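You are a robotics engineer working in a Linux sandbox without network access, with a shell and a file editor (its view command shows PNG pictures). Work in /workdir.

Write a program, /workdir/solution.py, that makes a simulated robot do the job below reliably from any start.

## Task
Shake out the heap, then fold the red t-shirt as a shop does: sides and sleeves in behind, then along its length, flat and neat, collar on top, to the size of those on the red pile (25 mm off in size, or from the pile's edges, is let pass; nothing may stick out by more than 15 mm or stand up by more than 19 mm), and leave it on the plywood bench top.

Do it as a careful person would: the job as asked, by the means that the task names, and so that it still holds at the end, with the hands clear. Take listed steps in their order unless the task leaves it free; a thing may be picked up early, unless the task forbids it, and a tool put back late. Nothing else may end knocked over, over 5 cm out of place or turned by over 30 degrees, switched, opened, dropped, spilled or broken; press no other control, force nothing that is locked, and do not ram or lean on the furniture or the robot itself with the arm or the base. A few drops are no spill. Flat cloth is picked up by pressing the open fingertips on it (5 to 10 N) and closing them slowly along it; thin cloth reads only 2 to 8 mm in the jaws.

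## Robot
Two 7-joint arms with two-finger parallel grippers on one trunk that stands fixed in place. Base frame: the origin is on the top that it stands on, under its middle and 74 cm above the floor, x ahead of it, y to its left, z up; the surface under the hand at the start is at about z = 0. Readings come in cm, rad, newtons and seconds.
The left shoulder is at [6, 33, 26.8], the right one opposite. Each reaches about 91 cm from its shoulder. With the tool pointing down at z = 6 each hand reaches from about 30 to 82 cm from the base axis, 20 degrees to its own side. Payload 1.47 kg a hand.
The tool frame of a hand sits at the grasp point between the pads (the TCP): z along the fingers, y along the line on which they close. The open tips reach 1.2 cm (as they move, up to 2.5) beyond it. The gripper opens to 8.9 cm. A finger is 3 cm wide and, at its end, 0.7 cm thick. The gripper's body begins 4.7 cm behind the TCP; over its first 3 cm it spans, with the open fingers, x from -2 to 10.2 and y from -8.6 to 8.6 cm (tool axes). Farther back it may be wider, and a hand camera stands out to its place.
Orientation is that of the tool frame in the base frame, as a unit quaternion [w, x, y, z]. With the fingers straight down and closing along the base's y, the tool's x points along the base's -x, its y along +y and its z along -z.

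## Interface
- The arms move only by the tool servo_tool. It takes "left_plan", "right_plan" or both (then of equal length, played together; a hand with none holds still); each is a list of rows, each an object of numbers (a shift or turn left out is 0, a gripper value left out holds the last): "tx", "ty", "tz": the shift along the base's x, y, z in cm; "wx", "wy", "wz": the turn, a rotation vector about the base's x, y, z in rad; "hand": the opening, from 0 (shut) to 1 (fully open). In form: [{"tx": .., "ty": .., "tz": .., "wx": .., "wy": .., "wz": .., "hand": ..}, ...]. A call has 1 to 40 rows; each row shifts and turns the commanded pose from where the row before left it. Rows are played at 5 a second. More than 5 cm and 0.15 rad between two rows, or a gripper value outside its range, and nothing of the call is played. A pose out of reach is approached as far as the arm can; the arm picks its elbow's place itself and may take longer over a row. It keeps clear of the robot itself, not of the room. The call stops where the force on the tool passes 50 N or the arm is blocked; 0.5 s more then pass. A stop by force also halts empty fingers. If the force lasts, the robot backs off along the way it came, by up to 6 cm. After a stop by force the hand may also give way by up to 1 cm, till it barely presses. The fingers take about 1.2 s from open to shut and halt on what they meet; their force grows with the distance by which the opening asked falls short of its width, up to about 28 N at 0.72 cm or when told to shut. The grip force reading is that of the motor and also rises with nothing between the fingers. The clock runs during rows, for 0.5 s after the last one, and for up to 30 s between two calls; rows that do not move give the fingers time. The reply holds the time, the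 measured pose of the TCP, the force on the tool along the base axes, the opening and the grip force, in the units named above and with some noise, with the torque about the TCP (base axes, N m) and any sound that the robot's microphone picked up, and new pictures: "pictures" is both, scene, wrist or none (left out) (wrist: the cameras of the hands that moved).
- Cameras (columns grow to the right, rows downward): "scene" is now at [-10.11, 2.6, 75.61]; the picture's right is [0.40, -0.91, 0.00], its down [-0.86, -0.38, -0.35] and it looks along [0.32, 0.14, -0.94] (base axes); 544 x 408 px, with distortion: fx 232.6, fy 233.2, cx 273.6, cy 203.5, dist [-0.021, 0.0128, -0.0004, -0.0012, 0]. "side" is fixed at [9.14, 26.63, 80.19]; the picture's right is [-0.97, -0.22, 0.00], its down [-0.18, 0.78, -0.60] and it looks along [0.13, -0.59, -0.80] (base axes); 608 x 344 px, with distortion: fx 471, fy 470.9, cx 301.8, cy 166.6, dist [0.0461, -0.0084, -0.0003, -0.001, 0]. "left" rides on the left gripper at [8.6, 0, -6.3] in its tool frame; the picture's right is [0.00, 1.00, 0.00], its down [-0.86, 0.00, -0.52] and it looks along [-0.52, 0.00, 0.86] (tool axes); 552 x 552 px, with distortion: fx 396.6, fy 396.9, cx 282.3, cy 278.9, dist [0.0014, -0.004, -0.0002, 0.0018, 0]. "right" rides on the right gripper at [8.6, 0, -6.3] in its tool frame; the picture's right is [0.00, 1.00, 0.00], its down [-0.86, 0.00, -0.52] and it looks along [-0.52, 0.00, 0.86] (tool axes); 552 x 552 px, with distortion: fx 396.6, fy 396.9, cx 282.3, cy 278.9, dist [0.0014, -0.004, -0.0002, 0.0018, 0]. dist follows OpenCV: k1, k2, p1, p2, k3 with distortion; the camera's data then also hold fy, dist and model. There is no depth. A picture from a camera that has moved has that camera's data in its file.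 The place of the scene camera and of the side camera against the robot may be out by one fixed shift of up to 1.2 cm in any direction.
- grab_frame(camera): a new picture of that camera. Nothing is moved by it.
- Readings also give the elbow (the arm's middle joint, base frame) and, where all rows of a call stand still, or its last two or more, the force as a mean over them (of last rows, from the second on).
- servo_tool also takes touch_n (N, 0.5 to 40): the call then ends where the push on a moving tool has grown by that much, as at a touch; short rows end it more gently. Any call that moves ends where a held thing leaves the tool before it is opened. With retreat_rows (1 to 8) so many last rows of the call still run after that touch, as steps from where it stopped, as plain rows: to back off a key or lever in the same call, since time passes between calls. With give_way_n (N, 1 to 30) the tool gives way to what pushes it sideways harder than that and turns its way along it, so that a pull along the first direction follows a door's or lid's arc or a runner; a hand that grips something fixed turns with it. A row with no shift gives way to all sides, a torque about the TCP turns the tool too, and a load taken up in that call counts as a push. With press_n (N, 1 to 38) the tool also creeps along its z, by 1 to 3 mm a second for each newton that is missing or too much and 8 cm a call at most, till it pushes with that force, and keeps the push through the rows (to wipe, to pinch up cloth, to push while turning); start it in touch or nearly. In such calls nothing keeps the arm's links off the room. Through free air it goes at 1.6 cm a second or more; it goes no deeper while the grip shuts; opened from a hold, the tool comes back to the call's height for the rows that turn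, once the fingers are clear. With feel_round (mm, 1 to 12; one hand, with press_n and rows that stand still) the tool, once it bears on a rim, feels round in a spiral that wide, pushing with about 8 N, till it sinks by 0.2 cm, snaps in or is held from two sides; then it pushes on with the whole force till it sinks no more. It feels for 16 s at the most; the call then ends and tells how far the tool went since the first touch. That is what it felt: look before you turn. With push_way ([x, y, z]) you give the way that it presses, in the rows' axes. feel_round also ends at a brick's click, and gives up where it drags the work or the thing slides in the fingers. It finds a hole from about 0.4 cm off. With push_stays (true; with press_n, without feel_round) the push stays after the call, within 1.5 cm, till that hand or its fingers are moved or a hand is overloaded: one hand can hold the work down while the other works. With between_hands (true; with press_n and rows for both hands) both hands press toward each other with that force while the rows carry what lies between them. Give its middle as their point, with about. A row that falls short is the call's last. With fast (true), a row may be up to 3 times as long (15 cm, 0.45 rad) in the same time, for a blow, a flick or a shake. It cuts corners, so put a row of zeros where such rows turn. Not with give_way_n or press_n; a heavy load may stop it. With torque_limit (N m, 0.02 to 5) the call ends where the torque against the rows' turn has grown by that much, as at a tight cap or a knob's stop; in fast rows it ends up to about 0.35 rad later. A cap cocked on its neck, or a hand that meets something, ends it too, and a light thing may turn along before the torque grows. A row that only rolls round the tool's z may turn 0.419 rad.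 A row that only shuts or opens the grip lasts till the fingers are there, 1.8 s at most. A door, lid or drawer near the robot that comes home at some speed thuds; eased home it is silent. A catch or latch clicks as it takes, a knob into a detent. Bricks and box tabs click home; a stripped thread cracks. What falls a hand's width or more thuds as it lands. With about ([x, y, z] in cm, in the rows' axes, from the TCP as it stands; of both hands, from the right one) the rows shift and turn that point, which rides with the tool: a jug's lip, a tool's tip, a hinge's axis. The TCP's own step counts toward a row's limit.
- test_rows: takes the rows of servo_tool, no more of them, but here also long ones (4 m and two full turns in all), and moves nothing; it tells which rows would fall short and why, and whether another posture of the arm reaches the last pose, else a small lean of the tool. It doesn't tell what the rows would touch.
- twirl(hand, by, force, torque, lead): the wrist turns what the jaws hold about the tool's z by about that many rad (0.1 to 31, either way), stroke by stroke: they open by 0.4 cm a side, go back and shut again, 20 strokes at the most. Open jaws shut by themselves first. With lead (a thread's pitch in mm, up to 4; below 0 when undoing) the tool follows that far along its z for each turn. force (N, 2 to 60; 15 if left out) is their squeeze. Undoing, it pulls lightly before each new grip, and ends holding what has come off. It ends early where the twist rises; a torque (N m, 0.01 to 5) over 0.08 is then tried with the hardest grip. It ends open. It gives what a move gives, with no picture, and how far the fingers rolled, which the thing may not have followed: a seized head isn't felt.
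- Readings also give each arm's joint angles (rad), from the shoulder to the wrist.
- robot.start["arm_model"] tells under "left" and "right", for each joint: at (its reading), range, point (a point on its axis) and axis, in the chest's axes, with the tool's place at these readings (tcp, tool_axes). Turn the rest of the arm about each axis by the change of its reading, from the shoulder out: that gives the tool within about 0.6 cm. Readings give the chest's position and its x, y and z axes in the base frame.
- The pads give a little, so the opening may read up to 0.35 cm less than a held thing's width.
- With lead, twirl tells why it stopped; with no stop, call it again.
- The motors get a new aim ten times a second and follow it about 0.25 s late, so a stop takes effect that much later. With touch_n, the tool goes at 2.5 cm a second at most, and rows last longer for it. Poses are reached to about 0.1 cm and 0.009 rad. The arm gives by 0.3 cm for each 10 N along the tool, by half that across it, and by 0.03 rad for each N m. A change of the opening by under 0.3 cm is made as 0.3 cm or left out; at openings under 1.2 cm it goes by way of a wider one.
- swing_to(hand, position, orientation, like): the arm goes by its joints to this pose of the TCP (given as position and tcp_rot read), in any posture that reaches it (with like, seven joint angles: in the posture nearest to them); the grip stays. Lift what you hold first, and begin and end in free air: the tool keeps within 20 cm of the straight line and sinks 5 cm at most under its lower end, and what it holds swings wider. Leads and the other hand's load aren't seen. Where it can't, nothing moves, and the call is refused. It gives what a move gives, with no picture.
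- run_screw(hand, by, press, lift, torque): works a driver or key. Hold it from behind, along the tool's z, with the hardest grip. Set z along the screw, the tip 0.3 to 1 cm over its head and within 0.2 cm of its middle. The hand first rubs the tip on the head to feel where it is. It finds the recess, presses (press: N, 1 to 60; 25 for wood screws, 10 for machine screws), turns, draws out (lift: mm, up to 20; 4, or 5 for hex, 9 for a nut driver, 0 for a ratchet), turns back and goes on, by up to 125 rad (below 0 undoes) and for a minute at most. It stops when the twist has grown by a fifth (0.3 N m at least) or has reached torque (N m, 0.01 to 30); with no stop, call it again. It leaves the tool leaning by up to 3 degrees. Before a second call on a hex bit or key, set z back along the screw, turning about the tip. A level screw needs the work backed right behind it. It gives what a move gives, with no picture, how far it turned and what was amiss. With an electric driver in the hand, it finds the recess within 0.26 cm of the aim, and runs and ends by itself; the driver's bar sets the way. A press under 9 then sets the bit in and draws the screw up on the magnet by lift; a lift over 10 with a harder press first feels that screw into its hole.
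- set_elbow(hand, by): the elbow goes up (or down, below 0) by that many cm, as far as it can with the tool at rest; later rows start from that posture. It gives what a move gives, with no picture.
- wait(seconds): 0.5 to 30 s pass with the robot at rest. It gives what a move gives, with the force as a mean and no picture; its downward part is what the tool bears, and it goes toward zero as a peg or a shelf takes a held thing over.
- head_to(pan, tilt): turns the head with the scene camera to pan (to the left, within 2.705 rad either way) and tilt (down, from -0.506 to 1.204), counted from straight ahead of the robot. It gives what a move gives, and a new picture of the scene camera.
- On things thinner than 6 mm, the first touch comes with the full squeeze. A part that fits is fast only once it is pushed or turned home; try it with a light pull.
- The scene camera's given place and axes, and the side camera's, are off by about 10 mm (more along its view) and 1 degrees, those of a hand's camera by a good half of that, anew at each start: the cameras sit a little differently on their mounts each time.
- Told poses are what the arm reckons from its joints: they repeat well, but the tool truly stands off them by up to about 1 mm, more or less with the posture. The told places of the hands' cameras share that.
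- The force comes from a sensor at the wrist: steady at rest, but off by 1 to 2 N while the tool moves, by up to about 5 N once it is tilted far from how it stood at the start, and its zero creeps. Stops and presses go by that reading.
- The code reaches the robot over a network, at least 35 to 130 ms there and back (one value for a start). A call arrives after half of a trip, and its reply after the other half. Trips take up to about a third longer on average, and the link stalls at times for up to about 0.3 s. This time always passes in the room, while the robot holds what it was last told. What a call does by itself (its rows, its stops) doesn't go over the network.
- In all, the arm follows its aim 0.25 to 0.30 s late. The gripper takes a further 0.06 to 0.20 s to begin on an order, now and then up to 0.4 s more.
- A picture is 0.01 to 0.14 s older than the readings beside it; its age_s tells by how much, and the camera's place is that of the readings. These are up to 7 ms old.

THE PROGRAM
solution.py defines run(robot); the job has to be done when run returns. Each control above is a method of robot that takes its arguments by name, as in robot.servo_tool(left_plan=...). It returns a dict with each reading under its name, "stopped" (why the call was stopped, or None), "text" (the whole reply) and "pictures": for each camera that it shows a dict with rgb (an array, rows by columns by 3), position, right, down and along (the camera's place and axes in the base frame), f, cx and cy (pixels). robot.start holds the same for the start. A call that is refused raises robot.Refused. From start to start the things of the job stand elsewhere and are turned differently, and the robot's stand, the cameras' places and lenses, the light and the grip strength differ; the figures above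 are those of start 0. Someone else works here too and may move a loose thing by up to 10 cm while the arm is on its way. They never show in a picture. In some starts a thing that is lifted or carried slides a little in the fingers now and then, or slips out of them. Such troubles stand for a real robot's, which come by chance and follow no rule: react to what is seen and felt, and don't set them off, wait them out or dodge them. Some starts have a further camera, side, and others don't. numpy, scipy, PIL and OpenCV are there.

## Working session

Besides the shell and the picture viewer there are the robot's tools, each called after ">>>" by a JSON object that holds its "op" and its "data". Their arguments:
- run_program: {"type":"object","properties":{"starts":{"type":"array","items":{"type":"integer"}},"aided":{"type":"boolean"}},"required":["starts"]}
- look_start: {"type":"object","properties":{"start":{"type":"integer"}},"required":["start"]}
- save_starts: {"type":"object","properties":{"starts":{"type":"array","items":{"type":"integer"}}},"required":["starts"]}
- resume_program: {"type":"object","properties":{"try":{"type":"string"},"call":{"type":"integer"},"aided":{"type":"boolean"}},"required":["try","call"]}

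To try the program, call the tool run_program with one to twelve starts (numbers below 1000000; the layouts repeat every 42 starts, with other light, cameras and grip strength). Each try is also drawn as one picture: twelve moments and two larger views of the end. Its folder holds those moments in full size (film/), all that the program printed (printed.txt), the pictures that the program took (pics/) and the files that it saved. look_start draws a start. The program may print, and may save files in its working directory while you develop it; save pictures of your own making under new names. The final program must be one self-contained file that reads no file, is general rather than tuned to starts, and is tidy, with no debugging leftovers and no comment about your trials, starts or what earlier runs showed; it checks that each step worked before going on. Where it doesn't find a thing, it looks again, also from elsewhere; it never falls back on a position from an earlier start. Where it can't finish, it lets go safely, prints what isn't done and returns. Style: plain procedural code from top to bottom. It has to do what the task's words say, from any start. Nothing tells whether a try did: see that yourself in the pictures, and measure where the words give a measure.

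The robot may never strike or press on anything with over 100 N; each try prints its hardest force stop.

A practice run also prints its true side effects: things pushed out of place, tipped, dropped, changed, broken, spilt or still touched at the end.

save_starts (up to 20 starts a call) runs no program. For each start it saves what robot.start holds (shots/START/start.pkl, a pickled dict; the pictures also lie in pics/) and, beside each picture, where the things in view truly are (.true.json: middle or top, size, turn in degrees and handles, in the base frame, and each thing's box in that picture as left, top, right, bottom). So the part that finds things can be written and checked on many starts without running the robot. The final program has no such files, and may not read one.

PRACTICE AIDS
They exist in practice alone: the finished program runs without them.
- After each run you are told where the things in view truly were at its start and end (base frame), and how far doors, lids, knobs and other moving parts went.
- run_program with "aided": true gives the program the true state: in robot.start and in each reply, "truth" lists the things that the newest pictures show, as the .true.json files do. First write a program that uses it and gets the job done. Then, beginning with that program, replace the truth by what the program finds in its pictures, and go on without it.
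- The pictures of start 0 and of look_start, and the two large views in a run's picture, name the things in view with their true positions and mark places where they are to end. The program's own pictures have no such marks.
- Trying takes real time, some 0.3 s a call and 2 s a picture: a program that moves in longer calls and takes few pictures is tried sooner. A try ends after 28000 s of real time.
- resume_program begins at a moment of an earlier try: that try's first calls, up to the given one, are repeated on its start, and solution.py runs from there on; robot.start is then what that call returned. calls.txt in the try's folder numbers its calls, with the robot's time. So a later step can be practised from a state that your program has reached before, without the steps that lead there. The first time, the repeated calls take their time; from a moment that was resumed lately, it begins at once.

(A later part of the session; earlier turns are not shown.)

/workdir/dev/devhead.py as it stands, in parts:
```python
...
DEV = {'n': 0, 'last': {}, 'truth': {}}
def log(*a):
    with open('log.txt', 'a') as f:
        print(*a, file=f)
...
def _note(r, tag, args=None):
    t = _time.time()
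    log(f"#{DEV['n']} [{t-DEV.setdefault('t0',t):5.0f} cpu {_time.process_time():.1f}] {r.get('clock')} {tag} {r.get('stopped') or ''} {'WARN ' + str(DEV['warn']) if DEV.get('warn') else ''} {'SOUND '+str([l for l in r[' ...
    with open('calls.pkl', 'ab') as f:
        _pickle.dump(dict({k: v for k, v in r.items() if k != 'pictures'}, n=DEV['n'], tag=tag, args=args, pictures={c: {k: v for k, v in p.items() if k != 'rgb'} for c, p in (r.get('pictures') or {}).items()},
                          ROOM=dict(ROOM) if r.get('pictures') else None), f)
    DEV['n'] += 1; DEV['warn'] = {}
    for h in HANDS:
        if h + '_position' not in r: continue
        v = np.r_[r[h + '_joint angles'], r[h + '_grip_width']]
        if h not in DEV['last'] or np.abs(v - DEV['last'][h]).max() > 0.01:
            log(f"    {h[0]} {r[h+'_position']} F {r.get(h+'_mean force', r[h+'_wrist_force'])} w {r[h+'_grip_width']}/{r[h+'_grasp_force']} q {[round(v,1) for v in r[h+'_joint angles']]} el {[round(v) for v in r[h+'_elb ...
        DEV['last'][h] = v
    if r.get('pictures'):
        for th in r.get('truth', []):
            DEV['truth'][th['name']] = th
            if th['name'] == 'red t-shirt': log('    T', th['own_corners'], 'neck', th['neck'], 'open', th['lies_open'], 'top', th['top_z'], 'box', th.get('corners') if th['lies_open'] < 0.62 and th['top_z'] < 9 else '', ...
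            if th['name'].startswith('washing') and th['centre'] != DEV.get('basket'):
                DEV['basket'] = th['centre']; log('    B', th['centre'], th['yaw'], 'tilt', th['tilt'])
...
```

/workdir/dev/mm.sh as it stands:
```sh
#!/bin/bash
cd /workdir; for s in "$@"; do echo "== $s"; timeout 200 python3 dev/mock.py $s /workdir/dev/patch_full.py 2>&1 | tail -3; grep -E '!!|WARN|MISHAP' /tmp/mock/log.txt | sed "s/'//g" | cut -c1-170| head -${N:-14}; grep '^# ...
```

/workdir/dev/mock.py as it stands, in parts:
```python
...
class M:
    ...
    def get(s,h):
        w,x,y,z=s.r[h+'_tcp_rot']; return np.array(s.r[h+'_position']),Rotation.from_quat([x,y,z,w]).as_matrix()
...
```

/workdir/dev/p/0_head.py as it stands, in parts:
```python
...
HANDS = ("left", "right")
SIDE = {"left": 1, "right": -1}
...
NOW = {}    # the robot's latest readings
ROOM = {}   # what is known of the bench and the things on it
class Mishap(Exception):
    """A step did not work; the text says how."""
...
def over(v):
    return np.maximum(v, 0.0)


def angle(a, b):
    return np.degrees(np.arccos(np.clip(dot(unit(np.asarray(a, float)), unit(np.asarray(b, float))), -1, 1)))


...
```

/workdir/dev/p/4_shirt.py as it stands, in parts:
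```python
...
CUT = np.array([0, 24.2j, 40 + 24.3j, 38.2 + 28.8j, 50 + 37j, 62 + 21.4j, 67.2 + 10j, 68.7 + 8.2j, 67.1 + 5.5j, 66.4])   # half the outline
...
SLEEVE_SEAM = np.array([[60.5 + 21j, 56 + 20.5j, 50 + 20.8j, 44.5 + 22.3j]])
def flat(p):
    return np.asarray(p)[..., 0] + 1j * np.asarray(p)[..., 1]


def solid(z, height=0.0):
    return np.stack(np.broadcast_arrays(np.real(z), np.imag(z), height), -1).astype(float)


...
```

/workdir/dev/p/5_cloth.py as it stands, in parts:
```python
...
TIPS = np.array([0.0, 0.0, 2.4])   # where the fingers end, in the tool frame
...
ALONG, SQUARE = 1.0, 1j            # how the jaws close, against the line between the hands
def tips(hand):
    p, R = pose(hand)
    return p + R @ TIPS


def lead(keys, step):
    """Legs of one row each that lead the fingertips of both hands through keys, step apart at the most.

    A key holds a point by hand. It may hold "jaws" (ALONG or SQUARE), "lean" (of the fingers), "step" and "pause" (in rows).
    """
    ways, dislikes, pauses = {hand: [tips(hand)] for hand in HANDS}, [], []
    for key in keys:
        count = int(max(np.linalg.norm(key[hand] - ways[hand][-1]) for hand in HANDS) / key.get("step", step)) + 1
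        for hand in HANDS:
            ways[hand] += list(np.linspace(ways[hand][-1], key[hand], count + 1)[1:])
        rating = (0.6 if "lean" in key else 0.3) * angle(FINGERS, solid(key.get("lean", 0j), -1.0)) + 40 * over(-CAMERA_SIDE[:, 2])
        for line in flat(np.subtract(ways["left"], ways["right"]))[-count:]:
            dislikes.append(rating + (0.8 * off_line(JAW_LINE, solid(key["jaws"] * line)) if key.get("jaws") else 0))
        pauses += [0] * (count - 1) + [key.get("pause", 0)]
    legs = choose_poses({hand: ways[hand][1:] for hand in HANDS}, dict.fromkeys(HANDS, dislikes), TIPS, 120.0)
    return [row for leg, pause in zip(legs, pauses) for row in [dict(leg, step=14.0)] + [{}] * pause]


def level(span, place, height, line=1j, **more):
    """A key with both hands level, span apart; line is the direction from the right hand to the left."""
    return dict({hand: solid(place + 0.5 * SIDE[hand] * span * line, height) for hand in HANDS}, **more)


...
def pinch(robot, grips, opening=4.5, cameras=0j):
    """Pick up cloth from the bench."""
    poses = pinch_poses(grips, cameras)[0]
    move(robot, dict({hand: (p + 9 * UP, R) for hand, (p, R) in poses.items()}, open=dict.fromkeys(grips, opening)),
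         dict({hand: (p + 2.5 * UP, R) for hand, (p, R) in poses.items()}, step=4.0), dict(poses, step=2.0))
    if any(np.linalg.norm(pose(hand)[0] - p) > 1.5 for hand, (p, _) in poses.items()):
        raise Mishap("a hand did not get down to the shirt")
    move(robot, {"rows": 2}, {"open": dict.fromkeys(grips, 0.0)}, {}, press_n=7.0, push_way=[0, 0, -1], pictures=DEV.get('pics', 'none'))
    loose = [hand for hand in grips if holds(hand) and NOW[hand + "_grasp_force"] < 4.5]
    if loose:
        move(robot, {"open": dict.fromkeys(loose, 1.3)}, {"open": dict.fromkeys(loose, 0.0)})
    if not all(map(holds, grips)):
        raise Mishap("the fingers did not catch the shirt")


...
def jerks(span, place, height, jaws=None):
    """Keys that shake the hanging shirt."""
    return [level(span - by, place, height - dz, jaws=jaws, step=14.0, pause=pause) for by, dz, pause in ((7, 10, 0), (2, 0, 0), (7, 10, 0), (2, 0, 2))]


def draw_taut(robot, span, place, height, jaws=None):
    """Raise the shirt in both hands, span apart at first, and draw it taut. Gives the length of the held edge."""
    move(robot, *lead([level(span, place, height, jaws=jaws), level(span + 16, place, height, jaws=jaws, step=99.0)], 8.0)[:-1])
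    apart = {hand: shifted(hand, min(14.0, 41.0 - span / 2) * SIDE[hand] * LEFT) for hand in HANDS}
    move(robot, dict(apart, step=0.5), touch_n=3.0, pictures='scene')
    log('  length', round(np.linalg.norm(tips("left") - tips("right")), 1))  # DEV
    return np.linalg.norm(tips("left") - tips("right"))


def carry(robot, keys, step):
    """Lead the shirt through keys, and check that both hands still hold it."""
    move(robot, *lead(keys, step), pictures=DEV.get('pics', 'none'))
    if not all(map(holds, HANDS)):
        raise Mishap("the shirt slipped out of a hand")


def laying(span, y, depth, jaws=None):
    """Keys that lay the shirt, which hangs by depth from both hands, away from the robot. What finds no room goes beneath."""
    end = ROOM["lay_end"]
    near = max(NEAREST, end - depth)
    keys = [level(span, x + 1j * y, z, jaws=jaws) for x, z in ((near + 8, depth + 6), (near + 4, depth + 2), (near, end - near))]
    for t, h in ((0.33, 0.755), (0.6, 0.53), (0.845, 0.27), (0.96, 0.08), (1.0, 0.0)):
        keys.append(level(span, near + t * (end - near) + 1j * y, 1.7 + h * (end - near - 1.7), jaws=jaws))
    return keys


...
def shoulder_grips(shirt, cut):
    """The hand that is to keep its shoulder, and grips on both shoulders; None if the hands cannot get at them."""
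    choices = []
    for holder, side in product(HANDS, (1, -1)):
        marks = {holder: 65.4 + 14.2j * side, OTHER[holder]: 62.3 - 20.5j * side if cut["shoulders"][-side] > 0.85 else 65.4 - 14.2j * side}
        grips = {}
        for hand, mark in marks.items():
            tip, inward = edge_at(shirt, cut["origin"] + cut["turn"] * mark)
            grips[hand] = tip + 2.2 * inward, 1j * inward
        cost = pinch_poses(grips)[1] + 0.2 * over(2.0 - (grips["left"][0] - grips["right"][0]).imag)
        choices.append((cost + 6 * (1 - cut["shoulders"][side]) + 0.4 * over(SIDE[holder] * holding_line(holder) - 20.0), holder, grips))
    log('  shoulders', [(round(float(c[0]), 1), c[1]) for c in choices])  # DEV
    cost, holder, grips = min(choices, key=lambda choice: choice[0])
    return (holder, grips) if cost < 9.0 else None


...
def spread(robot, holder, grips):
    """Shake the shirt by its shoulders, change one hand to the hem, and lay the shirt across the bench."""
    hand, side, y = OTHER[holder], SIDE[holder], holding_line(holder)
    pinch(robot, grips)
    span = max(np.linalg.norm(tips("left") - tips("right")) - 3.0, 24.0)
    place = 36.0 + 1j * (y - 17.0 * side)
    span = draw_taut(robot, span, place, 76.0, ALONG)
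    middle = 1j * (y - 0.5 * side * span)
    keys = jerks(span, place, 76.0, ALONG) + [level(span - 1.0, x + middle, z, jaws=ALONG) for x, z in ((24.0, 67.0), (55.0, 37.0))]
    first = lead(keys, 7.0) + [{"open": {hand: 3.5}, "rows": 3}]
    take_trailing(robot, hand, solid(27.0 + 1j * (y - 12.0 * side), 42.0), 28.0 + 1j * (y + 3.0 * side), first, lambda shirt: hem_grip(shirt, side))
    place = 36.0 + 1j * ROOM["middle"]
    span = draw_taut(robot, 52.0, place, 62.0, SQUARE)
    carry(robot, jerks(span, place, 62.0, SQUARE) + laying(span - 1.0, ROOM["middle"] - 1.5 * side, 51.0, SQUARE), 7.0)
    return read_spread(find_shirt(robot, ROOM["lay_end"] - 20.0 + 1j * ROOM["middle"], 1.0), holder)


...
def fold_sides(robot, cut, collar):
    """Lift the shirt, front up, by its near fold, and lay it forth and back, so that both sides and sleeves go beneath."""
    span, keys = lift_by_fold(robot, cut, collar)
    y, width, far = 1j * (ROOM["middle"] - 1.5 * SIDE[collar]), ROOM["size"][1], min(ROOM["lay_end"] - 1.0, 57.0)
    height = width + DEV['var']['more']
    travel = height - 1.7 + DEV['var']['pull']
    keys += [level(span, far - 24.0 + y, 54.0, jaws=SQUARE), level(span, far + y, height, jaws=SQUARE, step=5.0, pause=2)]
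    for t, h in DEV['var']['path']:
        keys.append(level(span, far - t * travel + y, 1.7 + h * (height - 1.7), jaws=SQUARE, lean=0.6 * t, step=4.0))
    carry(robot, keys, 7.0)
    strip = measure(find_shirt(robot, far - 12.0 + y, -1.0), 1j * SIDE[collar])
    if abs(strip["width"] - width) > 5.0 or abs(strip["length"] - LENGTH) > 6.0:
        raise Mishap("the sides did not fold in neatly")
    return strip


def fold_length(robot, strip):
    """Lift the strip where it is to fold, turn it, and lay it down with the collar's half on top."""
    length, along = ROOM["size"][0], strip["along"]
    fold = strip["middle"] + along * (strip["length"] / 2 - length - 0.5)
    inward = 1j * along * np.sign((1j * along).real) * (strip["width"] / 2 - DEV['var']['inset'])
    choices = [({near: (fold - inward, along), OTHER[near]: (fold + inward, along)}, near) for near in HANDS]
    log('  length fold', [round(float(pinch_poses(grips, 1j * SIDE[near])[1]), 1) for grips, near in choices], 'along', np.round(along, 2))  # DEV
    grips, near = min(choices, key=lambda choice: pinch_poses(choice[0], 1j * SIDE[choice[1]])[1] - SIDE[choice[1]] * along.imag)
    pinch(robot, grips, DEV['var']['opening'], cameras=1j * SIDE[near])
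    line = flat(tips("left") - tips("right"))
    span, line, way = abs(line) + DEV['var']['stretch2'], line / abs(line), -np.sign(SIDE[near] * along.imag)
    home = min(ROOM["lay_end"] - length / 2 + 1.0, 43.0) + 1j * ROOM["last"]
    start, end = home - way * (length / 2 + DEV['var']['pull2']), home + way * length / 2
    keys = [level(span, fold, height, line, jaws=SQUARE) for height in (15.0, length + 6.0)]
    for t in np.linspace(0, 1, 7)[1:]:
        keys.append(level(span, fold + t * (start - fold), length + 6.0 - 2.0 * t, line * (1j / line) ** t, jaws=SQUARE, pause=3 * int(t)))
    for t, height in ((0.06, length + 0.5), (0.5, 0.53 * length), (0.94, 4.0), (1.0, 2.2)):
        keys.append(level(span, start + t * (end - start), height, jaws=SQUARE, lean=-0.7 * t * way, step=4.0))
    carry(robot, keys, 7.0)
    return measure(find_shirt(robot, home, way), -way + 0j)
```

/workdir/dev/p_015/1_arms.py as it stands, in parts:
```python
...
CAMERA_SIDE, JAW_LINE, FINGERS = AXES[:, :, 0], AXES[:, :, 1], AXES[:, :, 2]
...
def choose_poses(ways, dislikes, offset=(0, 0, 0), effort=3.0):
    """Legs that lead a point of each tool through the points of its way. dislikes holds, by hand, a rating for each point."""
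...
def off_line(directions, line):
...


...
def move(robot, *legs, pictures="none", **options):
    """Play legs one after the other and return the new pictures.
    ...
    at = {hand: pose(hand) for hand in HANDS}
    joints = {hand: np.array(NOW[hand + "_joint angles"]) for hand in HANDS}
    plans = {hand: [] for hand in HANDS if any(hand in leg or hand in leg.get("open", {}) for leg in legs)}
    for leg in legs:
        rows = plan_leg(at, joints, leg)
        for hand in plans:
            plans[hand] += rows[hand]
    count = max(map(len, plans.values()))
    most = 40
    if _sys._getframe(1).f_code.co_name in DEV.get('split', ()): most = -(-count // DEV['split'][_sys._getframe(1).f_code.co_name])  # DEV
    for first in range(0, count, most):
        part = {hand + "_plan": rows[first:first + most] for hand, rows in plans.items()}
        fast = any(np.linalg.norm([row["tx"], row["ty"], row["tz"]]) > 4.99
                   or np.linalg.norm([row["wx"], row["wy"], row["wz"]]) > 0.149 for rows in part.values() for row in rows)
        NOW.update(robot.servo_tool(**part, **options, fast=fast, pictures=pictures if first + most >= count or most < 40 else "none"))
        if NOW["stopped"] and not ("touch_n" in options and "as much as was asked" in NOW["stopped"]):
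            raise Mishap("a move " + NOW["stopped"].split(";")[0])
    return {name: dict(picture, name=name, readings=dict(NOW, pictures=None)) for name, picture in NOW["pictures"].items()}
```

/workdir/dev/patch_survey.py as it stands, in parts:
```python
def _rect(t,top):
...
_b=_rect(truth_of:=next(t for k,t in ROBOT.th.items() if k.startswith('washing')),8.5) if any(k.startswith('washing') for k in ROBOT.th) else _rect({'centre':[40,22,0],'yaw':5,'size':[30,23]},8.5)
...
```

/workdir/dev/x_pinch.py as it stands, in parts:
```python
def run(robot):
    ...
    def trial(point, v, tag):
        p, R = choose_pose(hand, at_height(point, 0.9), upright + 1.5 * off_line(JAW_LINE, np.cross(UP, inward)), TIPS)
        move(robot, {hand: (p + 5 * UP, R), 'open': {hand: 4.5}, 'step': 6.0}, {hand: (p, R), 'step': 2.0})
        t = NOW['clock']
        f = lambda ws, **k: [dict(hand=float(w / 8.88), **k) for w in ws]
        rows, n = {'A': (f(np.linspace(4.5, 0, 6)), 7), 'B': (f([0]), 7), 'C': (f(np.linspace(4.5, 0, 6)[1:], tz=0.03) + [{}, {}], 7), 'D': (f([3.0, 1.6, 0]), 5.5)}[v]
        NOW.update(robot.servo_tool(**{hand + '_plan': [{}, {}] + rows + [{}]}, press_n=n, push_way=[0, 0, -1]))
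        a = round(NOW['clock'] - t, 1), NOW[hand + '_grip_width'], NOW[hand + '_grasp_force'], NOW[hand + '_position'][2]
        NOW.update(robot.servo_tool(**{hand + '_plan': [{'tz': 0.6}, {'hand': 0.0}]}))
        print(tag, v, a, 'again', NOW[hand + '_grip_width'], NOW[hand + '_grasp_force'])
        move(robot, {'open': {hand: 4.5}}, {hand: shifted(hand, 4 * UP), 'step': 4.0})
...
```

View /workdir/dev/t.png

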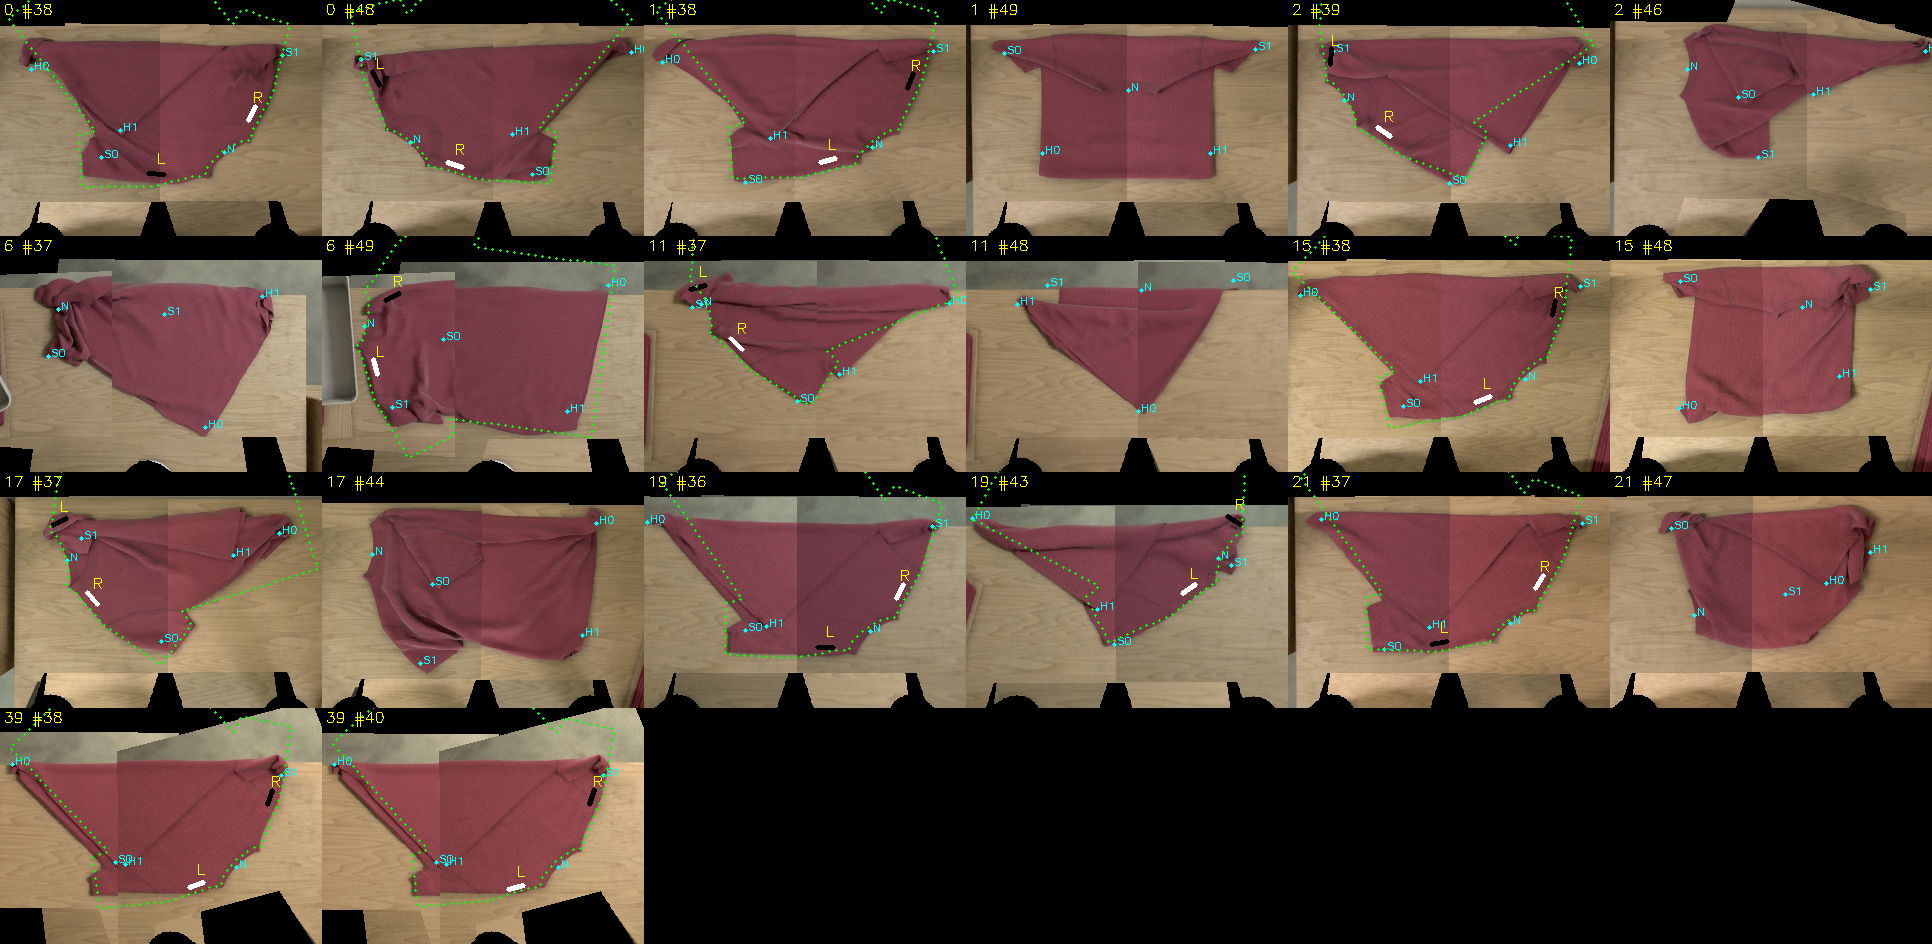

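```bash
cd /workdir; export OPENBLAS_NUM_THREADS=1
python3 - <<'EOF'
s=open('/workdir/dev/p/5_cloth.py').read()
s=s.replace("""        choices.append((cost + 6 * (1 - cut["shoulders"][side]) + 0.4""","""        cost += 0.05 * (grips[holder][0].real - 25.0)
        choices.append((cost + 6 * (1 - cut["shoulders"][side]) + 0.4""")
open('/workdir/dev/p/5_cloth.py','w').write(s)
EOF
cat > dev/patch_full.py <<'EOF'
exec(open('/workdir/dev/patch_survey.py').read())
_S={'last':'heap','n':0,'w':int(os.environ.get('W',1)),'looks':0}
def find_basket(robot,near):
    look_closely(robot,near,near[2]); return near,_b['axis']
_full=np.r_[CUT, CUT[-2:0:-1].conj()]
def _frames():
    f=sys._getframe(1); d={}
    while f: d.setdefault(f.f_code.co_name,f.f_locals); f=f.f_back
    return d
def _shape():
    F=_frames(); m,f=ROOM['middle'],ROOM['lay_end']
    if 'take_lowest' in F:
        c=F['take_lowest']; t=c['travel']; d=t/abs(t); n=c['start']+4*d
        return [n,n+25*d+12j*d,n+25*d-12j*d]
    if 'take_trailing' in F:
        c=F['spread']; s,y=c['side'],c['y']
        return [27+1j*(y+9*s),27+1j*(y-37*s),55+1j*(y-20*s),55+1j*(y+9*s)]
    if 'shake_out' in F:
        w=_S['w']; _S['w']=-w if F['shake_out']['cut'] is None else w
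        if F['shake_out']['cut'] is not None: w=-np.sign(F['shake_out']['cut']['turn'].imag)
        t=np.exp(1j*w*np.radians(139)); y=F['shake_out']['y']
        P=(_full-(25-6.4j*w))*t+f+1j*y
        return np.clip(P.real,22,f)+1j*P.imag
    for k in('spread','turn_over'):
        if k in F:
            w=SIDE[F[k].get('holder') or F[k]['collar']]
            P=f-14.2+1j*m+(_full-34.3)*1j*w
            return np.clip(P.real,22.5,f)+1j*P.imag
    if 'fold_sides' in F:
        w=SIDE[F['fold_sides']['collar']]; f=F['fold_sides']['far']
        P=f-14.2+1j*m+(_full-34.3)*1j*w
        return np.clip(P.real,f-28.5,f)+1j*P.imag
    if 'fold_length' in F:
        return F['fold_length']['home']+np.array([-18-14j,-18+14j,18+14j,18-14j])
    h=flat(np.array(ROBOT.th['red t-shirt']['centre'])); return h+12*np.exp(1j*np.arange(0,6.2,.7))
def merged(pictures,quality,points):
    P=(np.array(_shape())-flat(points[0,0]))*4
    m=np.zeros(points.shape[:2],np.uint8); cv2.fillPoly(m,[np.round(np.c_[P.imag,P.real]).astype(np.int32)],1)
    return m.astype(float)
def seam_depth(pictures,origin,turn,side,seams):
    if seams is SLEEVE_SEAM: return 8.0
    _S['looks']+=1
    return 4.0*(_S['looks']>1)
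def true_front_up(): return None
def log_grip(h): pass
_st=M.servo_tool
def _servo(s,**k):
    if k.get('touch_n')==3.0:
        F=_frames(); L=75 if 'shake_out' in F else 35.6 if F['draw_taut']['height']>70 else 62
        n=max(1,int(L-np.linalg.norm(tips('left')-tips('right'))))
        for h in HANDS: k[h+'_plan']=k[h+'_plan'][:n]
    if k.get('touch_n')==7.0:
        for h in HANDS:
            if h+'_plan' in k: k[h+'_plan']=k[h+'_plan'][:5]
    r=_st(s,**k)
    r['pictures']={h:{'rgb':None,'position':tips(h)} for h in HANDS if h+'_plan' in k} if k.get('pictures') in('wrist','both') else {}
    r.pop('truth',None)
    return r
M.servo_tool=_servo
for h in HANDS: ROBOT.r[h+'_grasp_force']=0
_lc=look_closely
def look_closely(*a,**k):
    r=_lc(*a,**k)
    for h in HANDS: ROBOT.r[h+'_grasp_force']=NOW[h+'_grasp_force']=0
    return r
_lr=look_round
def look_round(*a):
    r=_lr(*a)
    for h in HANDS: ROBOT.r[h+'_grasp_force']=NOW[h+'_grasp_force']=0
    return r
EOF
dev/mk.sh dev/x_full.py; N=12 dev/mm.sh 1; grep -E '^#|^  [a-z]' /tmp/mock/log.txt | cut -c1-170 | tail -75
```

```text
== 1
#36 [    5 cpu 5.1] 90.7 25rows carry<shake_out<fold_shirt  WARN {r short: 3.0} 
  !! {right farwall: (0.0, 5)} of 13
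#54 [    9 cpu 9.2] 147.8 13rows look_down<find_shirt<turn_over  WARN {r walls: 0.5} 
#63 [   12 cpu 11.8] 179.6 35rows carry<fold_length<fold_shirt  WARN {l clash: 2.2, r clash: 2.2} 
#82 [   13 cpu 12.9] 217.2 3rows    
#23 [    1 cpu 1.4] 46.3 10rows look_down<find_shirt<fold_shirt   
#24 [    1 cpu 1.8] 49.3 12rows pinch<pick_up<shake_out   
#25 [    2 cpu 1.9] 50.8 set_elbow pinch<pick_up<shake_out   
#26 [    2 cpu 1.9] 52.2 4rows pinch<pick_up<shake_out   
#27 [    3 cpu 2.8] 59.4 33rows look_at<take_trailing<take_lowest   
#28 [    3 cpu 2.9] 61.8 9rows pinch<take_trailing<take_lowest   
#29 [    3 cpu 2.9] 63.2 4rows pinch<take_trailing<take_lowest   
#30 [    4 cpu 3.8] 70.4 33rows look_at<take_trailing<take_lowest   
#31 [    4 cpu 3.9] 73.9 swing_to swing<pinch<take_trailing   
#32 [    4 cpu 3.9] 76.3 9rows pinch<take_trailing<take_lowest   
#33 [    4 cpu 3.9] 77.7 4rows pinch<take_trailing<take_lowest   
#34 [    4 cpu 4.3] 79.9 8rows draw_taut<shake_out<fold_shirt   
#35 [    4 cpu 4.4] 85.1 28rows draw_taut<shake_out<fold_shirt   
  length 74.4
#36 [    5 cpu 5.1] 90.7 25rows carry<shake_out<fold_shirt  WARN {'r short': 3.0} 
#37 [    5 cpu 5.2] 92.2 set_elbow look_down<find_shirt<shake_out   
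#38 [    5 cpu 5.3] 95.2 12rows look_down<find_shirt<shake_out   
  cuts [(106, [0.66, 0.81]), (73, [0.93, 0.74]), (63, [0.82, 0.46]), (57, [0.92, 0.76])]
  shoulders [(7.6, 'left'), (2.2, 'left'), (2.3, 'right'), (9.7, 'right')]
#39 [    5 cpu 5.5] 98.0 11rows pinch<spread<fold_shirt   
#40 [    5 cpu 5.5] 99.4 4rows pinch<spread<fold_shirt   
#41 [    6 cpu 5.9] 102.4 12rows draw_taut<spread<fold_shirt   
#42 [    6 cpu 6.0] 105.2 28rows draw_taut<spread<fold_shirt   
  length 35.0
#43 [    6 cpu 6.6] 112.8 35rows look_at<take_trailing<spread   
  hem [27.+8.4j 27.+0.4j  1.-0.j ]
#44 [    6 cpu 6.7] 115.0 8rows pinch<take_trailing<spread   
#45 [    6 cpu 6.7] 116.4 4rows pinch<take_trailing<spread   
#46 [    7 cpu 7.0] 119.0 10rows draw_taut<spread<fold_shirt   
#47 [    7 cpu 7.1] 121.6 28rows draw_taut<spread<fold_shirt   
  length 62.0
#48 [    7 cpu 7.8] 127.6 27rows carry<spread<fold_shirt   
#49 [    8 cpu 7.9] 130.8 13rows look_down<find_shirt<spread   
  spread (48.8-34.3j) 89.9 fits 1.0 1.0 0.6 hem [0. 0. 0. 0. 0. 0.]
#50 [    8 cpu 8.0] 132.4 5rows look_at<neck_seam<fold_shirt   
  neck 0.0 true front None
#51 [    8 cpu 8.1] 135.0 10rows pinch<lift_by_fold<turn_over   
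#52 [    8 cpu 8.1] 136.4 4rows pinch<lift_by_fold<turn_over   
#53 [    9 cpu 9.1] 144.6 38rows carry<turn_over<fold_shirt   
#54 [    9 cpu 9.2] 147.8 13rows look_down<find_shirt<turn_over  WARN {'r walls': 0.5} 
  spread (48.8-34.3j) 89.9 fits 1.0 1.0 0.6 hem [0. 0. 0. 0. 0. 0.]
#55 [    9 cpu 9.3] 149.6 6rows look_at<neck_seam<fold_shirt   
  neck 4.0 true front None
#56 [    9 cpu 9.4] 152.2 10rows pinch<lift_by_fold<fold_sides   
#57 [    9 cpu 9.5] 153.6 4rows pinch<lift_by_fold<fold_sides   
#58 [   10 cpu 10.6] 162.2 40rows carry<fold_sides<fold_shirt   
#59 [   10 cpu 10.6] 164.4 8rows carry<fold_sides<fold_shirt   
#60 [   10 cpu 10.7] 167.8 14rows look_down<find_shirt<fold_sides   
  measured [68.3 28.5  0.3] turn 90.0 spreads [[-0.8, -0.5, 1.2, 1.5], [-0.0, -0.0, 0.0, 0.0], [-3.9, -0.1, 0.0, 0.0], [-4.0, -0.1, 0.0, 0.0]]
  length fold [0.2, 0.5] along 1j
#61 [   11 cpu 10.9] 170.6 11rows pinch<fold_length<fold_shirt   
#62 [   11 cpu 10.9] 172.0 4rows pinch<fold_length<fold_shirt   
#63 [   12 cpu 11.8] 179.6 35rows carry<fold_length<fold_shirt  WARN {'l clash': 2.2, 'r clash': 2.2} 
#64 [   12 cpu 12.0] 183.2 15rows look_down<find_shirt<fold_length   
  measured [36. 28.  0.] turn 0.0 spreads [[-0.0, 0.0, 0.0, 0.0], [-0.2, 0.0, 0.0, 0.0], [-0.0, 0.0, 0.0, 0.0], [-0.0, -0.0, 0.0, 0.0]]
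#65 [   12 cpu 12.0] 184.6 4rows look_closely<look_closely   
#66 [   12 cpu 12.1] 186.0 4rows look_closely<look_closely   
#67 [   12 cpu 12.1] 188.4 9rows look_at   
#68 [   12 cpu 12.2] 189.9 set_elbow    
#69 [   12 cpu 12.3] 192.1 8rows    
#70 [   12 cpu 12.3] 193.7 5rows look_closely<look_closely<find_basket   
#71 [   12 cpu 12.4] 195.1 4rows look_closely<look_closely<find_basket   
  basket choices [69.7, 69.4, 112.1, 111.8, 34.7, 34.3, 6.7, 0.8] heights [ 5.7  9.7  9.7  9.7  9.7  9.7  9.7  9.7  9.7  9.7  9.7  9.7 10.  10.  10.  10.  10.  10.  10.  
#72 [   12 cpu 12.4] 196.5 4rows carry_basket<move_basket   
#73 [   12 cpu 12.5] 197.9 4rows carry_basket<move_basket   
#74 [   12 cpu 12.5] 201.1 13rows carry_basket<move_basket   
#75 [   12 cpu 12.5] 201.9 1rows carry_basket<move_basket   
#76 [   12 cpu 12.7] 207.9 27rows carry_basket<move_basket   
#77 [   12 cpu 12.7] 209.5 10rows carry_basket<move_basket   
  set down at [34.3 27.9  0. ]
#78 [   12 cpu 12.7] 211.3 6rows carry_basket<move_basket   
#79 [   12 cpu 12.8] 213.1 6rows look_closely<look_closely<find_basket   
#80 [   13 cpu 12.9] 214.6 set_elbow look_closely<look_closely<find_basket   
#81 [   13 cpu 12.9] 216.0 4rows look_closely<look_closely<find_basket   
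#82 [   13 cpu 12.9] 217.2 3rows    
```

```bash
cd /workdir; export OPENBLAS_NUM_THREADS=1
python3 - <<'EOF'
s=open('/workdir/dev/p/5_cloth.py').read()
a=s.index('def lead(keys, step):'); b=s.index('def level(')
s=s[:a]+'''def lead(keys, step):
    """Legs of one row each that lead the fingertips of both hands through keys, step apart at the most.

    A key holds a point by hand. It may hold "jaws" (ALONG or SQUARE), "lean" (of the fingers), "step" and "pause".
    """
    ways, dislikes, pauses = {hand: [tips(hand)] for hand in HANDS}, [], []
    for key in keys:
        count = int(max(np.linalg.norm(key[hand] - ways[hand][-1]) for hand in HANDS) / key.get("step", step)) + 1
        for hand in HANDS:
            ways[hand] += list(np.linspace(ways[hand][-1], key[hand], count + 1)[1:])
        rating = (0.6 if "lean" in key else 0.3) * angle(FINGERS, solid(key.get("lean", 0j), -1.0)) + 40 * over(-CAMERA_SIDE[:, 2])
        for line in flat(np.subtract(ways["left"], ways["right"]))[-count:]:
            dislikes.append(rating + (0.8 * off_line(JAW_LINE, solid(key["jaws"] * line)) if key.get("jaws") else 0))
        pauses += [False] * (count - 1) + [key.get("pause", False)]
    legs = choose_poses({hand: ways[hand][1:] for hand in HANDS}, dict.fromkeys(HANDS, dislikes), TIPS, 120.0)
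    return [dict(leg, step=14.0, pause=pause) for leg, pause in zip(legs, pauses)]


'''+s[b:]
s=s.replace("((7, 10, 0), (2, 0, 0), (7, 10, 0), (2, 0, 2))]","((7, 10, False), (2, 0, False), (7, 10, False), (2, 0, True))]")
a=s.index('def carry(robot'); b=s.index('def laying(')
s=s[:a]+'''def carry(robot, keys, step):
    """Lead the shirt through keys; at each pause and at the end, check that both hands still hold it."""
    legs = lead(keys, step)
    ends = [k + 1 for k, leg in enumerate(legs) if leg["pause"] or leg is legs[-1]]
    for first, end in zip([0] + ends, ends):
        move(robot, *legs[first:end], pictures=DEV.get('pics', 'none'))
        if not all(map(holds, HANDS)):
            raise Mishap("the shirt slipped out of a hand")


'''+s[b:]
s=s.replace('''    keys = jerks(span, place, 76.0, ALONG) + [level(span - 1.0, x + middle, z, jaws=ALONG) for x, z in ((24.0, 67.0), (55.0, 37.0))]
    first = lead(keys, 7.0) + [{"open": {hand: 3.5}, "rows": 3}]
''','''    carry(robot, jerks(span, place, 76.0, ALONG) + [level(span - 1.0, x + middle, z, jaws=ALONG) for x, z in ((24.0, 67.0), (55.0, 37.0))], 7.0)
    first = [{"open": {hand: 3.5}, "rows": 3}]
''')
s=s.replace("step=5.0, pause=2)]","step=5.0, pause=True)]").replace("pause=3 * int(t)))","pause=t == 1))")
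s=s.replace("""push_way=[0, 0, -1], pictures=DEV.get('pics', 'none'))""","""push_way=[0, 0, -1])""")
s=s.replace("touch_n=3.0, pictures='scene')","touch_n=3.0)")
open('/workdir/dev/p/5_cloth.py','w').write(s)
s=open('/workdir/dev/devhead.py').read()
s=s.replace("""    DEV['n'] += 1;""","""    if args and 'carry' in tag and 'left_plan' in args and 'right_plan' in args: log('      yawed', [round(np.degrees(sum(w['wz'] for w in args[h + '_plan']))) for h in HANDS], 'fingers', [np.round(Rotation.from_quat(np.roll(r[h+'_tcp_rot'], -1)).as_matrix()[:2, 2], 1).tolist() for h in HANDS], 'jaws', [round(np.degrees(np.arctan(np.divide(*Rotation.from_quat(np.roll(r[h+'_tcp_rot'], -1)).as_matrix()[1::-1, 1] + 1e-6)))) for h in HANDS])
    DEV['n'] += 1;""")
open('/workdir/dev/devhead.py','w').write(s)
s=open('/workdir/dev/p/1_arms.py').read()
s=s.replace("""    most = 40
    if _sys._getframe(1).f_code.co_name in DEV.get('split', ()): most = -(-count // DEV['split'][_sys._getframe(1).f_code.co_name])  # DEV
    for first in range(0, count, most):
        part = {hand + "_plan": rows[first:first + most] for hand, rows in plans.items()}""","""    for first in range(0, count, 40):
        part = {hand + "_plan": rows[first:first + 40] for hand, rows in plans.items()}""").replace("if first + most >= count or most < 40 else","if first + 40 >= count else")
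open('/workdir/dev/p/1_arms.py','w').write(s)
EOF
dev/mk.sh dev/x_full.py; for s in 1 19 6 23; do for w in 1 -1; do W=$w N=12 dev/mm.sh $s; grep -E -A1 'carry<(spread|fold_|turn)|^  (should|length fold)' /tmp/mock/log.txt | grep -E 'yawed|should|length fold' | cut -c1-150 | sed 's/np.float64//g' | paste -s | sed 's/  */ /g; s/fingers//g; s/yawed/|/g'; done; done
```

```text
== 1
#50 [    6 cpu 6.7] 122.8 28rows draw_taut<spread<fold_shirt  WARN {r short: 5.3} 
#88 [   12 cpu 11.9] 217.3 3rows    
 shoulders [(7.6, 'left'), (2.2, 'left'), (2.3, 'right'), (9.7, 'right')]	 | [0, -15]  [[0.9, -0.2], [0.5, -0.8]] jaws [75, 44]	 | [15, 26]  [[0.3, 0.0], [-0.0, 0.0]] jaws [-90, -90]	 | [0, 0]  [[0.3, 0.5], [0.2, 0.3]] jaws [-6, -2]	 | [4, 4]  [[-0.0, -0.0], [0.0, -0.0]] jaws [0, 0]	 | [-6, 6]  [[0.3, 0.5], [0.3, -0.5]] jaws [-6, 6]	 | [5, -5]  [[0.0, -0.0], [-0.0, 0.0]] jaws [0, 0]	 | [-6, -3]  [[0.3, 0.5], [0.2, 0.0]] jaws [-6, 0]	 | [7, 0]  [[-0.0, -0.0], [-0.0, -0.0]] jaws [0, 0]	 | [1, 1]  [[-0.2, 0.4], [-0.4, 0.2]] jaws [3, 3]	 length fold [0.2, 0.5] along 1j	 | [-74, -77]  [[0.3, -0.3], [0.3, 0.1]] jaws [18, 15]	 | [-14, -25]  [[-0.0, 0.0], [-0.3, 0.1]] jaws [0, -15]
== 1
#50 [    6 cpu 6.4] 123.2 28rows draw_taut<spread<fold_shirt  WARN {l short: 4.7} 
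#88 [   11 cpu 11.5] 218.1 3rows    
 shoulders [(8.8, 'left'), (2.3, 'left'), (2.2, 'right'), (8.3, 'right')]	 | [3, -1]  [[0.5, 0.8], [-0.0, 0.9]] jaws [-44, -90]	 | [-26, -6]  [[-0.0, -0.0], [0.3, -0.0]] jaws [-90, -90]	 | [0, 0]  [[0.2, -0.3], [0.3, -0.5]] jaws [2, 6]	 | [-4, -4]  [[0.0, 0.0], [-0.0, 0.0]] jaws [0, 0]	 | [-6, 6]  [[0.3, 0.5], [0.3, -0.5]] jaws [-6, 6]	 | [5, -5]  [[-0.0, -0.0], [0.0, 0.0]] jaws [0, 0]	 | [3, 6]  [[0.2, -0.0], [0.3, -0.5]] jaws [0, 6]	 | [0, -7]  [[-0.0, 0.0], [-0.0, 0.0]] jaws [0, 0]	 | [-1, -1]  [[-0.4, -0.2], [-0.2, -0.4]] jaws [-3, -3]	 length fold [0.5, 0.2] along (-0-1j)	 | [70, -85]  [[0.3, -0.1], [0.4, -0.0]] jaws [-15, 0]	 | [16, -1]  [[-0.2, 0.1], [-0.2, -0.0]] jaws [1, 0]
== 19
#40 [    5 cpu 5.1] 97.3 28rows draw_taut<spread<fold_shirt  WARN {l short: 4.9} 
#47 [    6 cpu 6.1] 114.5 28rows draw_taut<spread<fold_shirt  WARN {r short: 4.2} 
#82 [   11 cpu 11.0] 203.4 21rows carry_basket<move_basket  WARN {l short: 3.9} 
#88 [   11 cpu 11.2] 212.5 2rows    
 shoulders [(13.6, 'left'), (1.1, 'left'), (5.9, 'right'), (9.6, 'right')]	 | [0, -15]  [[0.9, -0.2], [0.5, -0.8]] jaws [75, 44]	 | [15, 26]  [[0.3, 0.0], [-0.0, 0.0]] jaws [-90, -90]	 | [0, -3]  [[0.3, 0.5], [0.0, 0.8]] jaws [-6, 0]	 | [4, 4]  [[-0.0, -0.0], [0.0, -0.0]] jaws [0, 0]	 | [-10, -4]  [[0.2, -0.0], [0.2, 0.1]] jaws [0, -1]	 | [0, 4]  [[0.0, 0.0], [-0.0, -0.0]] jaws [0, 0]	 | [-10, 4]  [[0.2, -0.0], [0.2, -0.4]] jaws [0, 3]	 | [0, -4]  [[-0.0, 0.0], [-0.0, 0.0]] jaws [0, 0]	 | [0, 0]  [[-0.4, -0.0], [-0.4, -0.0]] jaws [0, 0]	 length fold [0.2, 0.2] along 1j	 | [-74, -77]  [[0.2, -0.2], [0.3, 0.1]] jaws [17, 15]	 | [-15, -15]  [[-0.0, 0.4], [-0.2, -0.0]] jaws [0, 0]
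== 19
#88 [   11 cpu 11.2] 212.9 2rows    
 shoulders [(9.5, 'left'), (6.1, 'left'), (1.1, 'right'), (14.3, 'right')]	 | [0, -1]  [[0.5, 0.8], [-0.0, 0.9]] jaws [-37, -90]	 | [-26, -6]  [[-0.0, -0.0], [0.3, -0.0]] jaws [-90, -90]	 | [15, 0]  [[0.2, -0.6], [0.3, -0.5]] jaws [15, 6]	 | [-19, -4]  [[0.0, 0.0], [-0.0, 0.0]] jaws [0, 0]	 | [4, 6]  [[0.2, -0.1], [0.3, -0.5]] jaws [1, 6]	 | [-4, -5]  [[-0.0, 0.0], [-0.0, 0.0]] jaws [0, 0]	 | [4, 10]  [[0.2, -0.0], [0.2, 0.0]] jaws [0, 0]	 | [0, 0]  [[-0.0, 0.0], [-0.0, -0.0]] jaws [0, 0]	 | [0, 0]  [[-0.4, -0.2], [-0.4, 0.0]] jaws [-3, 0]	 length fold [0.2, 0.2] along (-0-1j)	 | [87, 73]  [[0.2, -0.0], [0.3, 0.3]] jaws [0, -18]	 | [3, 42]  [[-0.2, 0.4], [0.2, -0.1]] jaws [3, 31]
== 6
#43 [    5 cpu 5.3] 100.8 28rows draw_taut<spread<fold_shirt  WARN {r short: 8.2} 
#58 [    8 cpu 8.2] 143.0 16rows carry<turn_over<fold_shirt  WARN {l pole/4: 1.8} 
#70 [   10 cpu 9.8] 175.3 15rows pinch<fold_length<fold_shirt  WARN {l clash: 3.3, l long: 1, r clash: 3.3} 
  !! {arms: (0.6, 11)} of 27
#72 [   10 cpu 10.7] 182.7 27rows carry<fold_length<fold_shirt  WARN {l clash: 4.8, r clash: 4.8} 
#92 [   11 cpu 11.7] 220.3 5rows    
 shoulders [(11.7, 'left'), (2.2, 'left'), (14.4, 'right'), (14.5, 'right')]	 | [0, 1]  [[0.8, -0.5], [0.8, 0.5]] jaws [60, -60]	 | [20, -26]  [[0.6, 0.0], [-0.0, -0.0]] jaws [-90, -90]	 | [15, 1]  [[0.2, -0.6], [0.2, -0.4]] jaws [15, 3]	 | [-15, -3]  [[-0.0, 0.0], [-0.0, 0.0]] jaws [0, 0]	 | [0, 0]  [[-0.0, -0.6], [0.0, -0.6]] jaws [0, 0]	 | [0, 0]  [[0.0, 0.0], [-0.0, 0.0]] jaws [0, 0]	 | [0, 0]  [[-0.0, -0.6], [0.0, -0.6]] jaws [0, 0]	 | [0, 0]  [[0.0, -0.2], [-0.0, -0.2]] jaws [0, 0]	 | [0, 0]  [[-0.0, 0.2], [-0.0, 0.0]] jaws [0, 0]	 length fold [2.3, 7.5] along (-0+1j)	 | [99, -91]  [[0.2, -0.6], [0.2, -0.0]] jaws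 [15, 0]	 | [-11, -10]  [[-0.0, 0.2], [-0.6, 0.2]] jaws [0, -15]
== 6
#40 [    5 cpu 4.9] 93.2 13rows pinch<shake_out<fold_shirt  WARN {r basket/12: 1.7} 
#41 [    5 cpu 4.9] 94.6 4rows pinch<shake_out<fold_shirt  WARN {r basket/12: 1.7} 
#42 [    5 cpu 5.7] 101.8 33rows look_at<take_trailing<take_lowest  WARN {r basket/12: 1.7} 
#54 [    7 cpu 7.5] 133.9 28rows draw_taut<spread<fold_shirt  WARN {r short: 10.1} 
#81 [   12 cpu 11.8] 205.8 15rows pinch<fold_length<fold_shirt  WARN {l long: 1} 
#84 [   12 cpu 12.7] 214.7 27rows carry<fold_length<fold_shirt  WARN {l clash: 2.4, r clash: 2.4} 
#102 [   13 cpu 13.6] 248.9 5rows    
 shoulders [(52.4, 'left'), (11.5, 'left'), (12.9, 'right'), (71.8, 'right')]	 shoulders [(11.7, 'left'), (2.2, 'left'), (14.4, 'right'), (14.5, 'right')]	 | [0, 1]  [[0.8, -0.5], [0.8, 0.5]] jaws [60, -60]	 | [20, -26]  [[0.6, 0.0], [-0.0, -0.0]] jaws [-90, -90]	 | [15, 1]  [[0.2, -0.6], [0.2, -0.4]] jaws [15, 3]	 | [-15, -3]  [[-0.0, 0.0], [-0.0, 0.0]] jaws [0, 0]	 | [0, 0]  [[-0.0, -0.6], [0.0, -0.6]] jaws [0, 0]	 | [0, 0]  [[0.0, 0.0], [-0.0, 0.0]] jaws [0, 0]	 | [0, 0]  [[-0.0, -0.6], [0.0, -0.6]] jaws [0, 0]	 | [0, 0]  [[0.0, -0.2], [-0.0, -0.2]] jaws [0, 0]	 | [0, 0]  [[-0.0, 0.2], [0.0, 0.0]] jaws [0, 0]	 length fold [2.3, 7.5] along (-0+1j)	 | [99, -91]  [[0.2, -0.6], [0.2, -0.0]] jaws [15, 0]	 | [-11, -10]  [[-0.0, 0.2], [-0.6, 0.2]] jaws [0, -15]
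== 23
#43 [    5 cpu 5.0] 101.4 28rows draw_taut<spread<fold_shirt  WARN {r short: 2.6} 
  !! {arms: (0.4, 6)} of 11
#47 [    5 cpu 5.6] 112.2 11rows pinch<take_trailing<spread  WARN {l clash: 6.7, r clash: 6.7} 
#69 [    9 cpu 9.1] 170.4 16rows pinch<fold_length<fold_shirt  WARN {l long: 1} 
  !! {arms: (0.1, 17)} of 31
#71 [   10 cpu 10.0] 178.6 31rows carry<fold_length<fold_shirt  WARN {l clash: 4.7, r clash: 4.7} 
#87 [   11 cpu 10.8] 211.7 6rows carry_basket<move_basket  WARN {r short: 4.3} 
#91 [   11 cpu 11.0] 217.6 5rows    
 shoulders [(12.5, 'left'), (3.2, 'left'), (16.5, 'right'), (16.6, 'right')]	 | [0, -15]  [[0.8, -0.5], [0.8, 0.5]] jaws [60, -67]	 | [18, 0]  [[0.8, 0.0], [0.0, 0.0]] jaws [-90, -90]	 | [-91, 0]  [[0.3, -0.5], [-0.0, -0.6]] jaws [30, 0]	 | [-30, 0]  [[-0.0, 0.0], [0.0, 0.0]] jaws [0, 0]	 | [0, 0]  [[0.0, -0.8], [-0.0, -0.6]] jaws [0, 0]	 | [0, 0]  [[-0.0, 0.0], [0.0, 0.0]] jaws [0, 0]	 | [0, 0]  [[0.0, -0.8], [0.0, -0.6]] jaws [0, 0]	 | [0, 0]  [[-0.0, -0.4], [-0.0, -0.2]] jaws [0, 0]	 | [0, 0]  [[-0.0, 0.0], [0.0, -0.0]] jaws [0, 0]	 length fold [4.5, 11.6] along (-0+1j)	 | [129, -89]  [[0.2, -0.6], [0.2, -0.0]] jaws [15, 0]	 | [-11, -1]  [[-0.0, 0.0], [-0.6, -0.0]] jaws [0, 0]
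== 23
#54 [    7 cpu 7.2] 133.5 28rows draw_taut<spread<fold_shirt  WARN {r short: 14.8} 
  !! {arms: (0.3, 6)} of 11
#58 [    8 cpu 7.8] 144.3 11rows pinch<take_trailing<spread  WARN {l clash: 6.8, r clash: 6.8} 
#77 [   11 cpu 11.5] 196.1 14rows look_down<find_shirt<fold_sides  WARN {r short: 4.3} 
#79 [   11 cpu 11.7] 203.4 16rows pinch<fold_length<fold_shirt  WARN {l clash: 2.6, l long: 1, r clash: 2.6} 
#81 [   12 cpu 12.7] 211.6 31rows carry<fold_length<fold_shirt  WARN {l clash: 2.1, r clash: 2.1} 
#97 [   13 cpu 13.6] 244.7 6rows carry_basket<move_basket  WARN {r short: 4.6} 
#101 [   14 cpu 13.8] 250.6 5rows    
 shoulders [(59.4, 'left'), (17.6, 'left'), (20.4, 'right'), (78.7, 'right')]	 shoulders [(12.5, 'left'), (3.2, 'left'), (16.5, 'right'), (16.6, 'right')]	 | [0, -15]  [[0.8, -0.5], [0.8, 0.5]] jaws [60, -67]	 | [18, 0]  [[0.8, 0.0], [0.0, 0.0]] jaws [-90, -90]	 | [-91, 0]  [[0.3, -0.5], [-0.0, -0.6]] jaws [30, 0]	 | [-30, 0]  [[-0.0, 0.0], [0.0, 0.0]] jaws [0, 0]	 | [0, 0]  [[0.0, -0.8], [-0.0, -0.6]] jaws [0, 0]	 | [0, 0]  [[-0.0, 0.0], [0.0, 0.0]] jaws [0, 0]	 | [0, 0]  [[0.0, -0.8], [0.0, -0.6]] jaws [0, 0]	 | [0, 0]  [[-0.0, -0.4], [-0.0, -0.2]] jaws [0, 0]	 | [0, 0]  [[-0.0, 0.0], [0.0, -0.0]] jaws [0, 0]	 length fold [4.5, 11.6] along (-0+1j)	 | [129, -89]  [[0.2, -0.6], [0.2, -0.0]] jaws [15, 0]	 | [-11, -1]  [[-0.0, 0.0], [-0.6, -0.0]] jaws [0, 0]
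```

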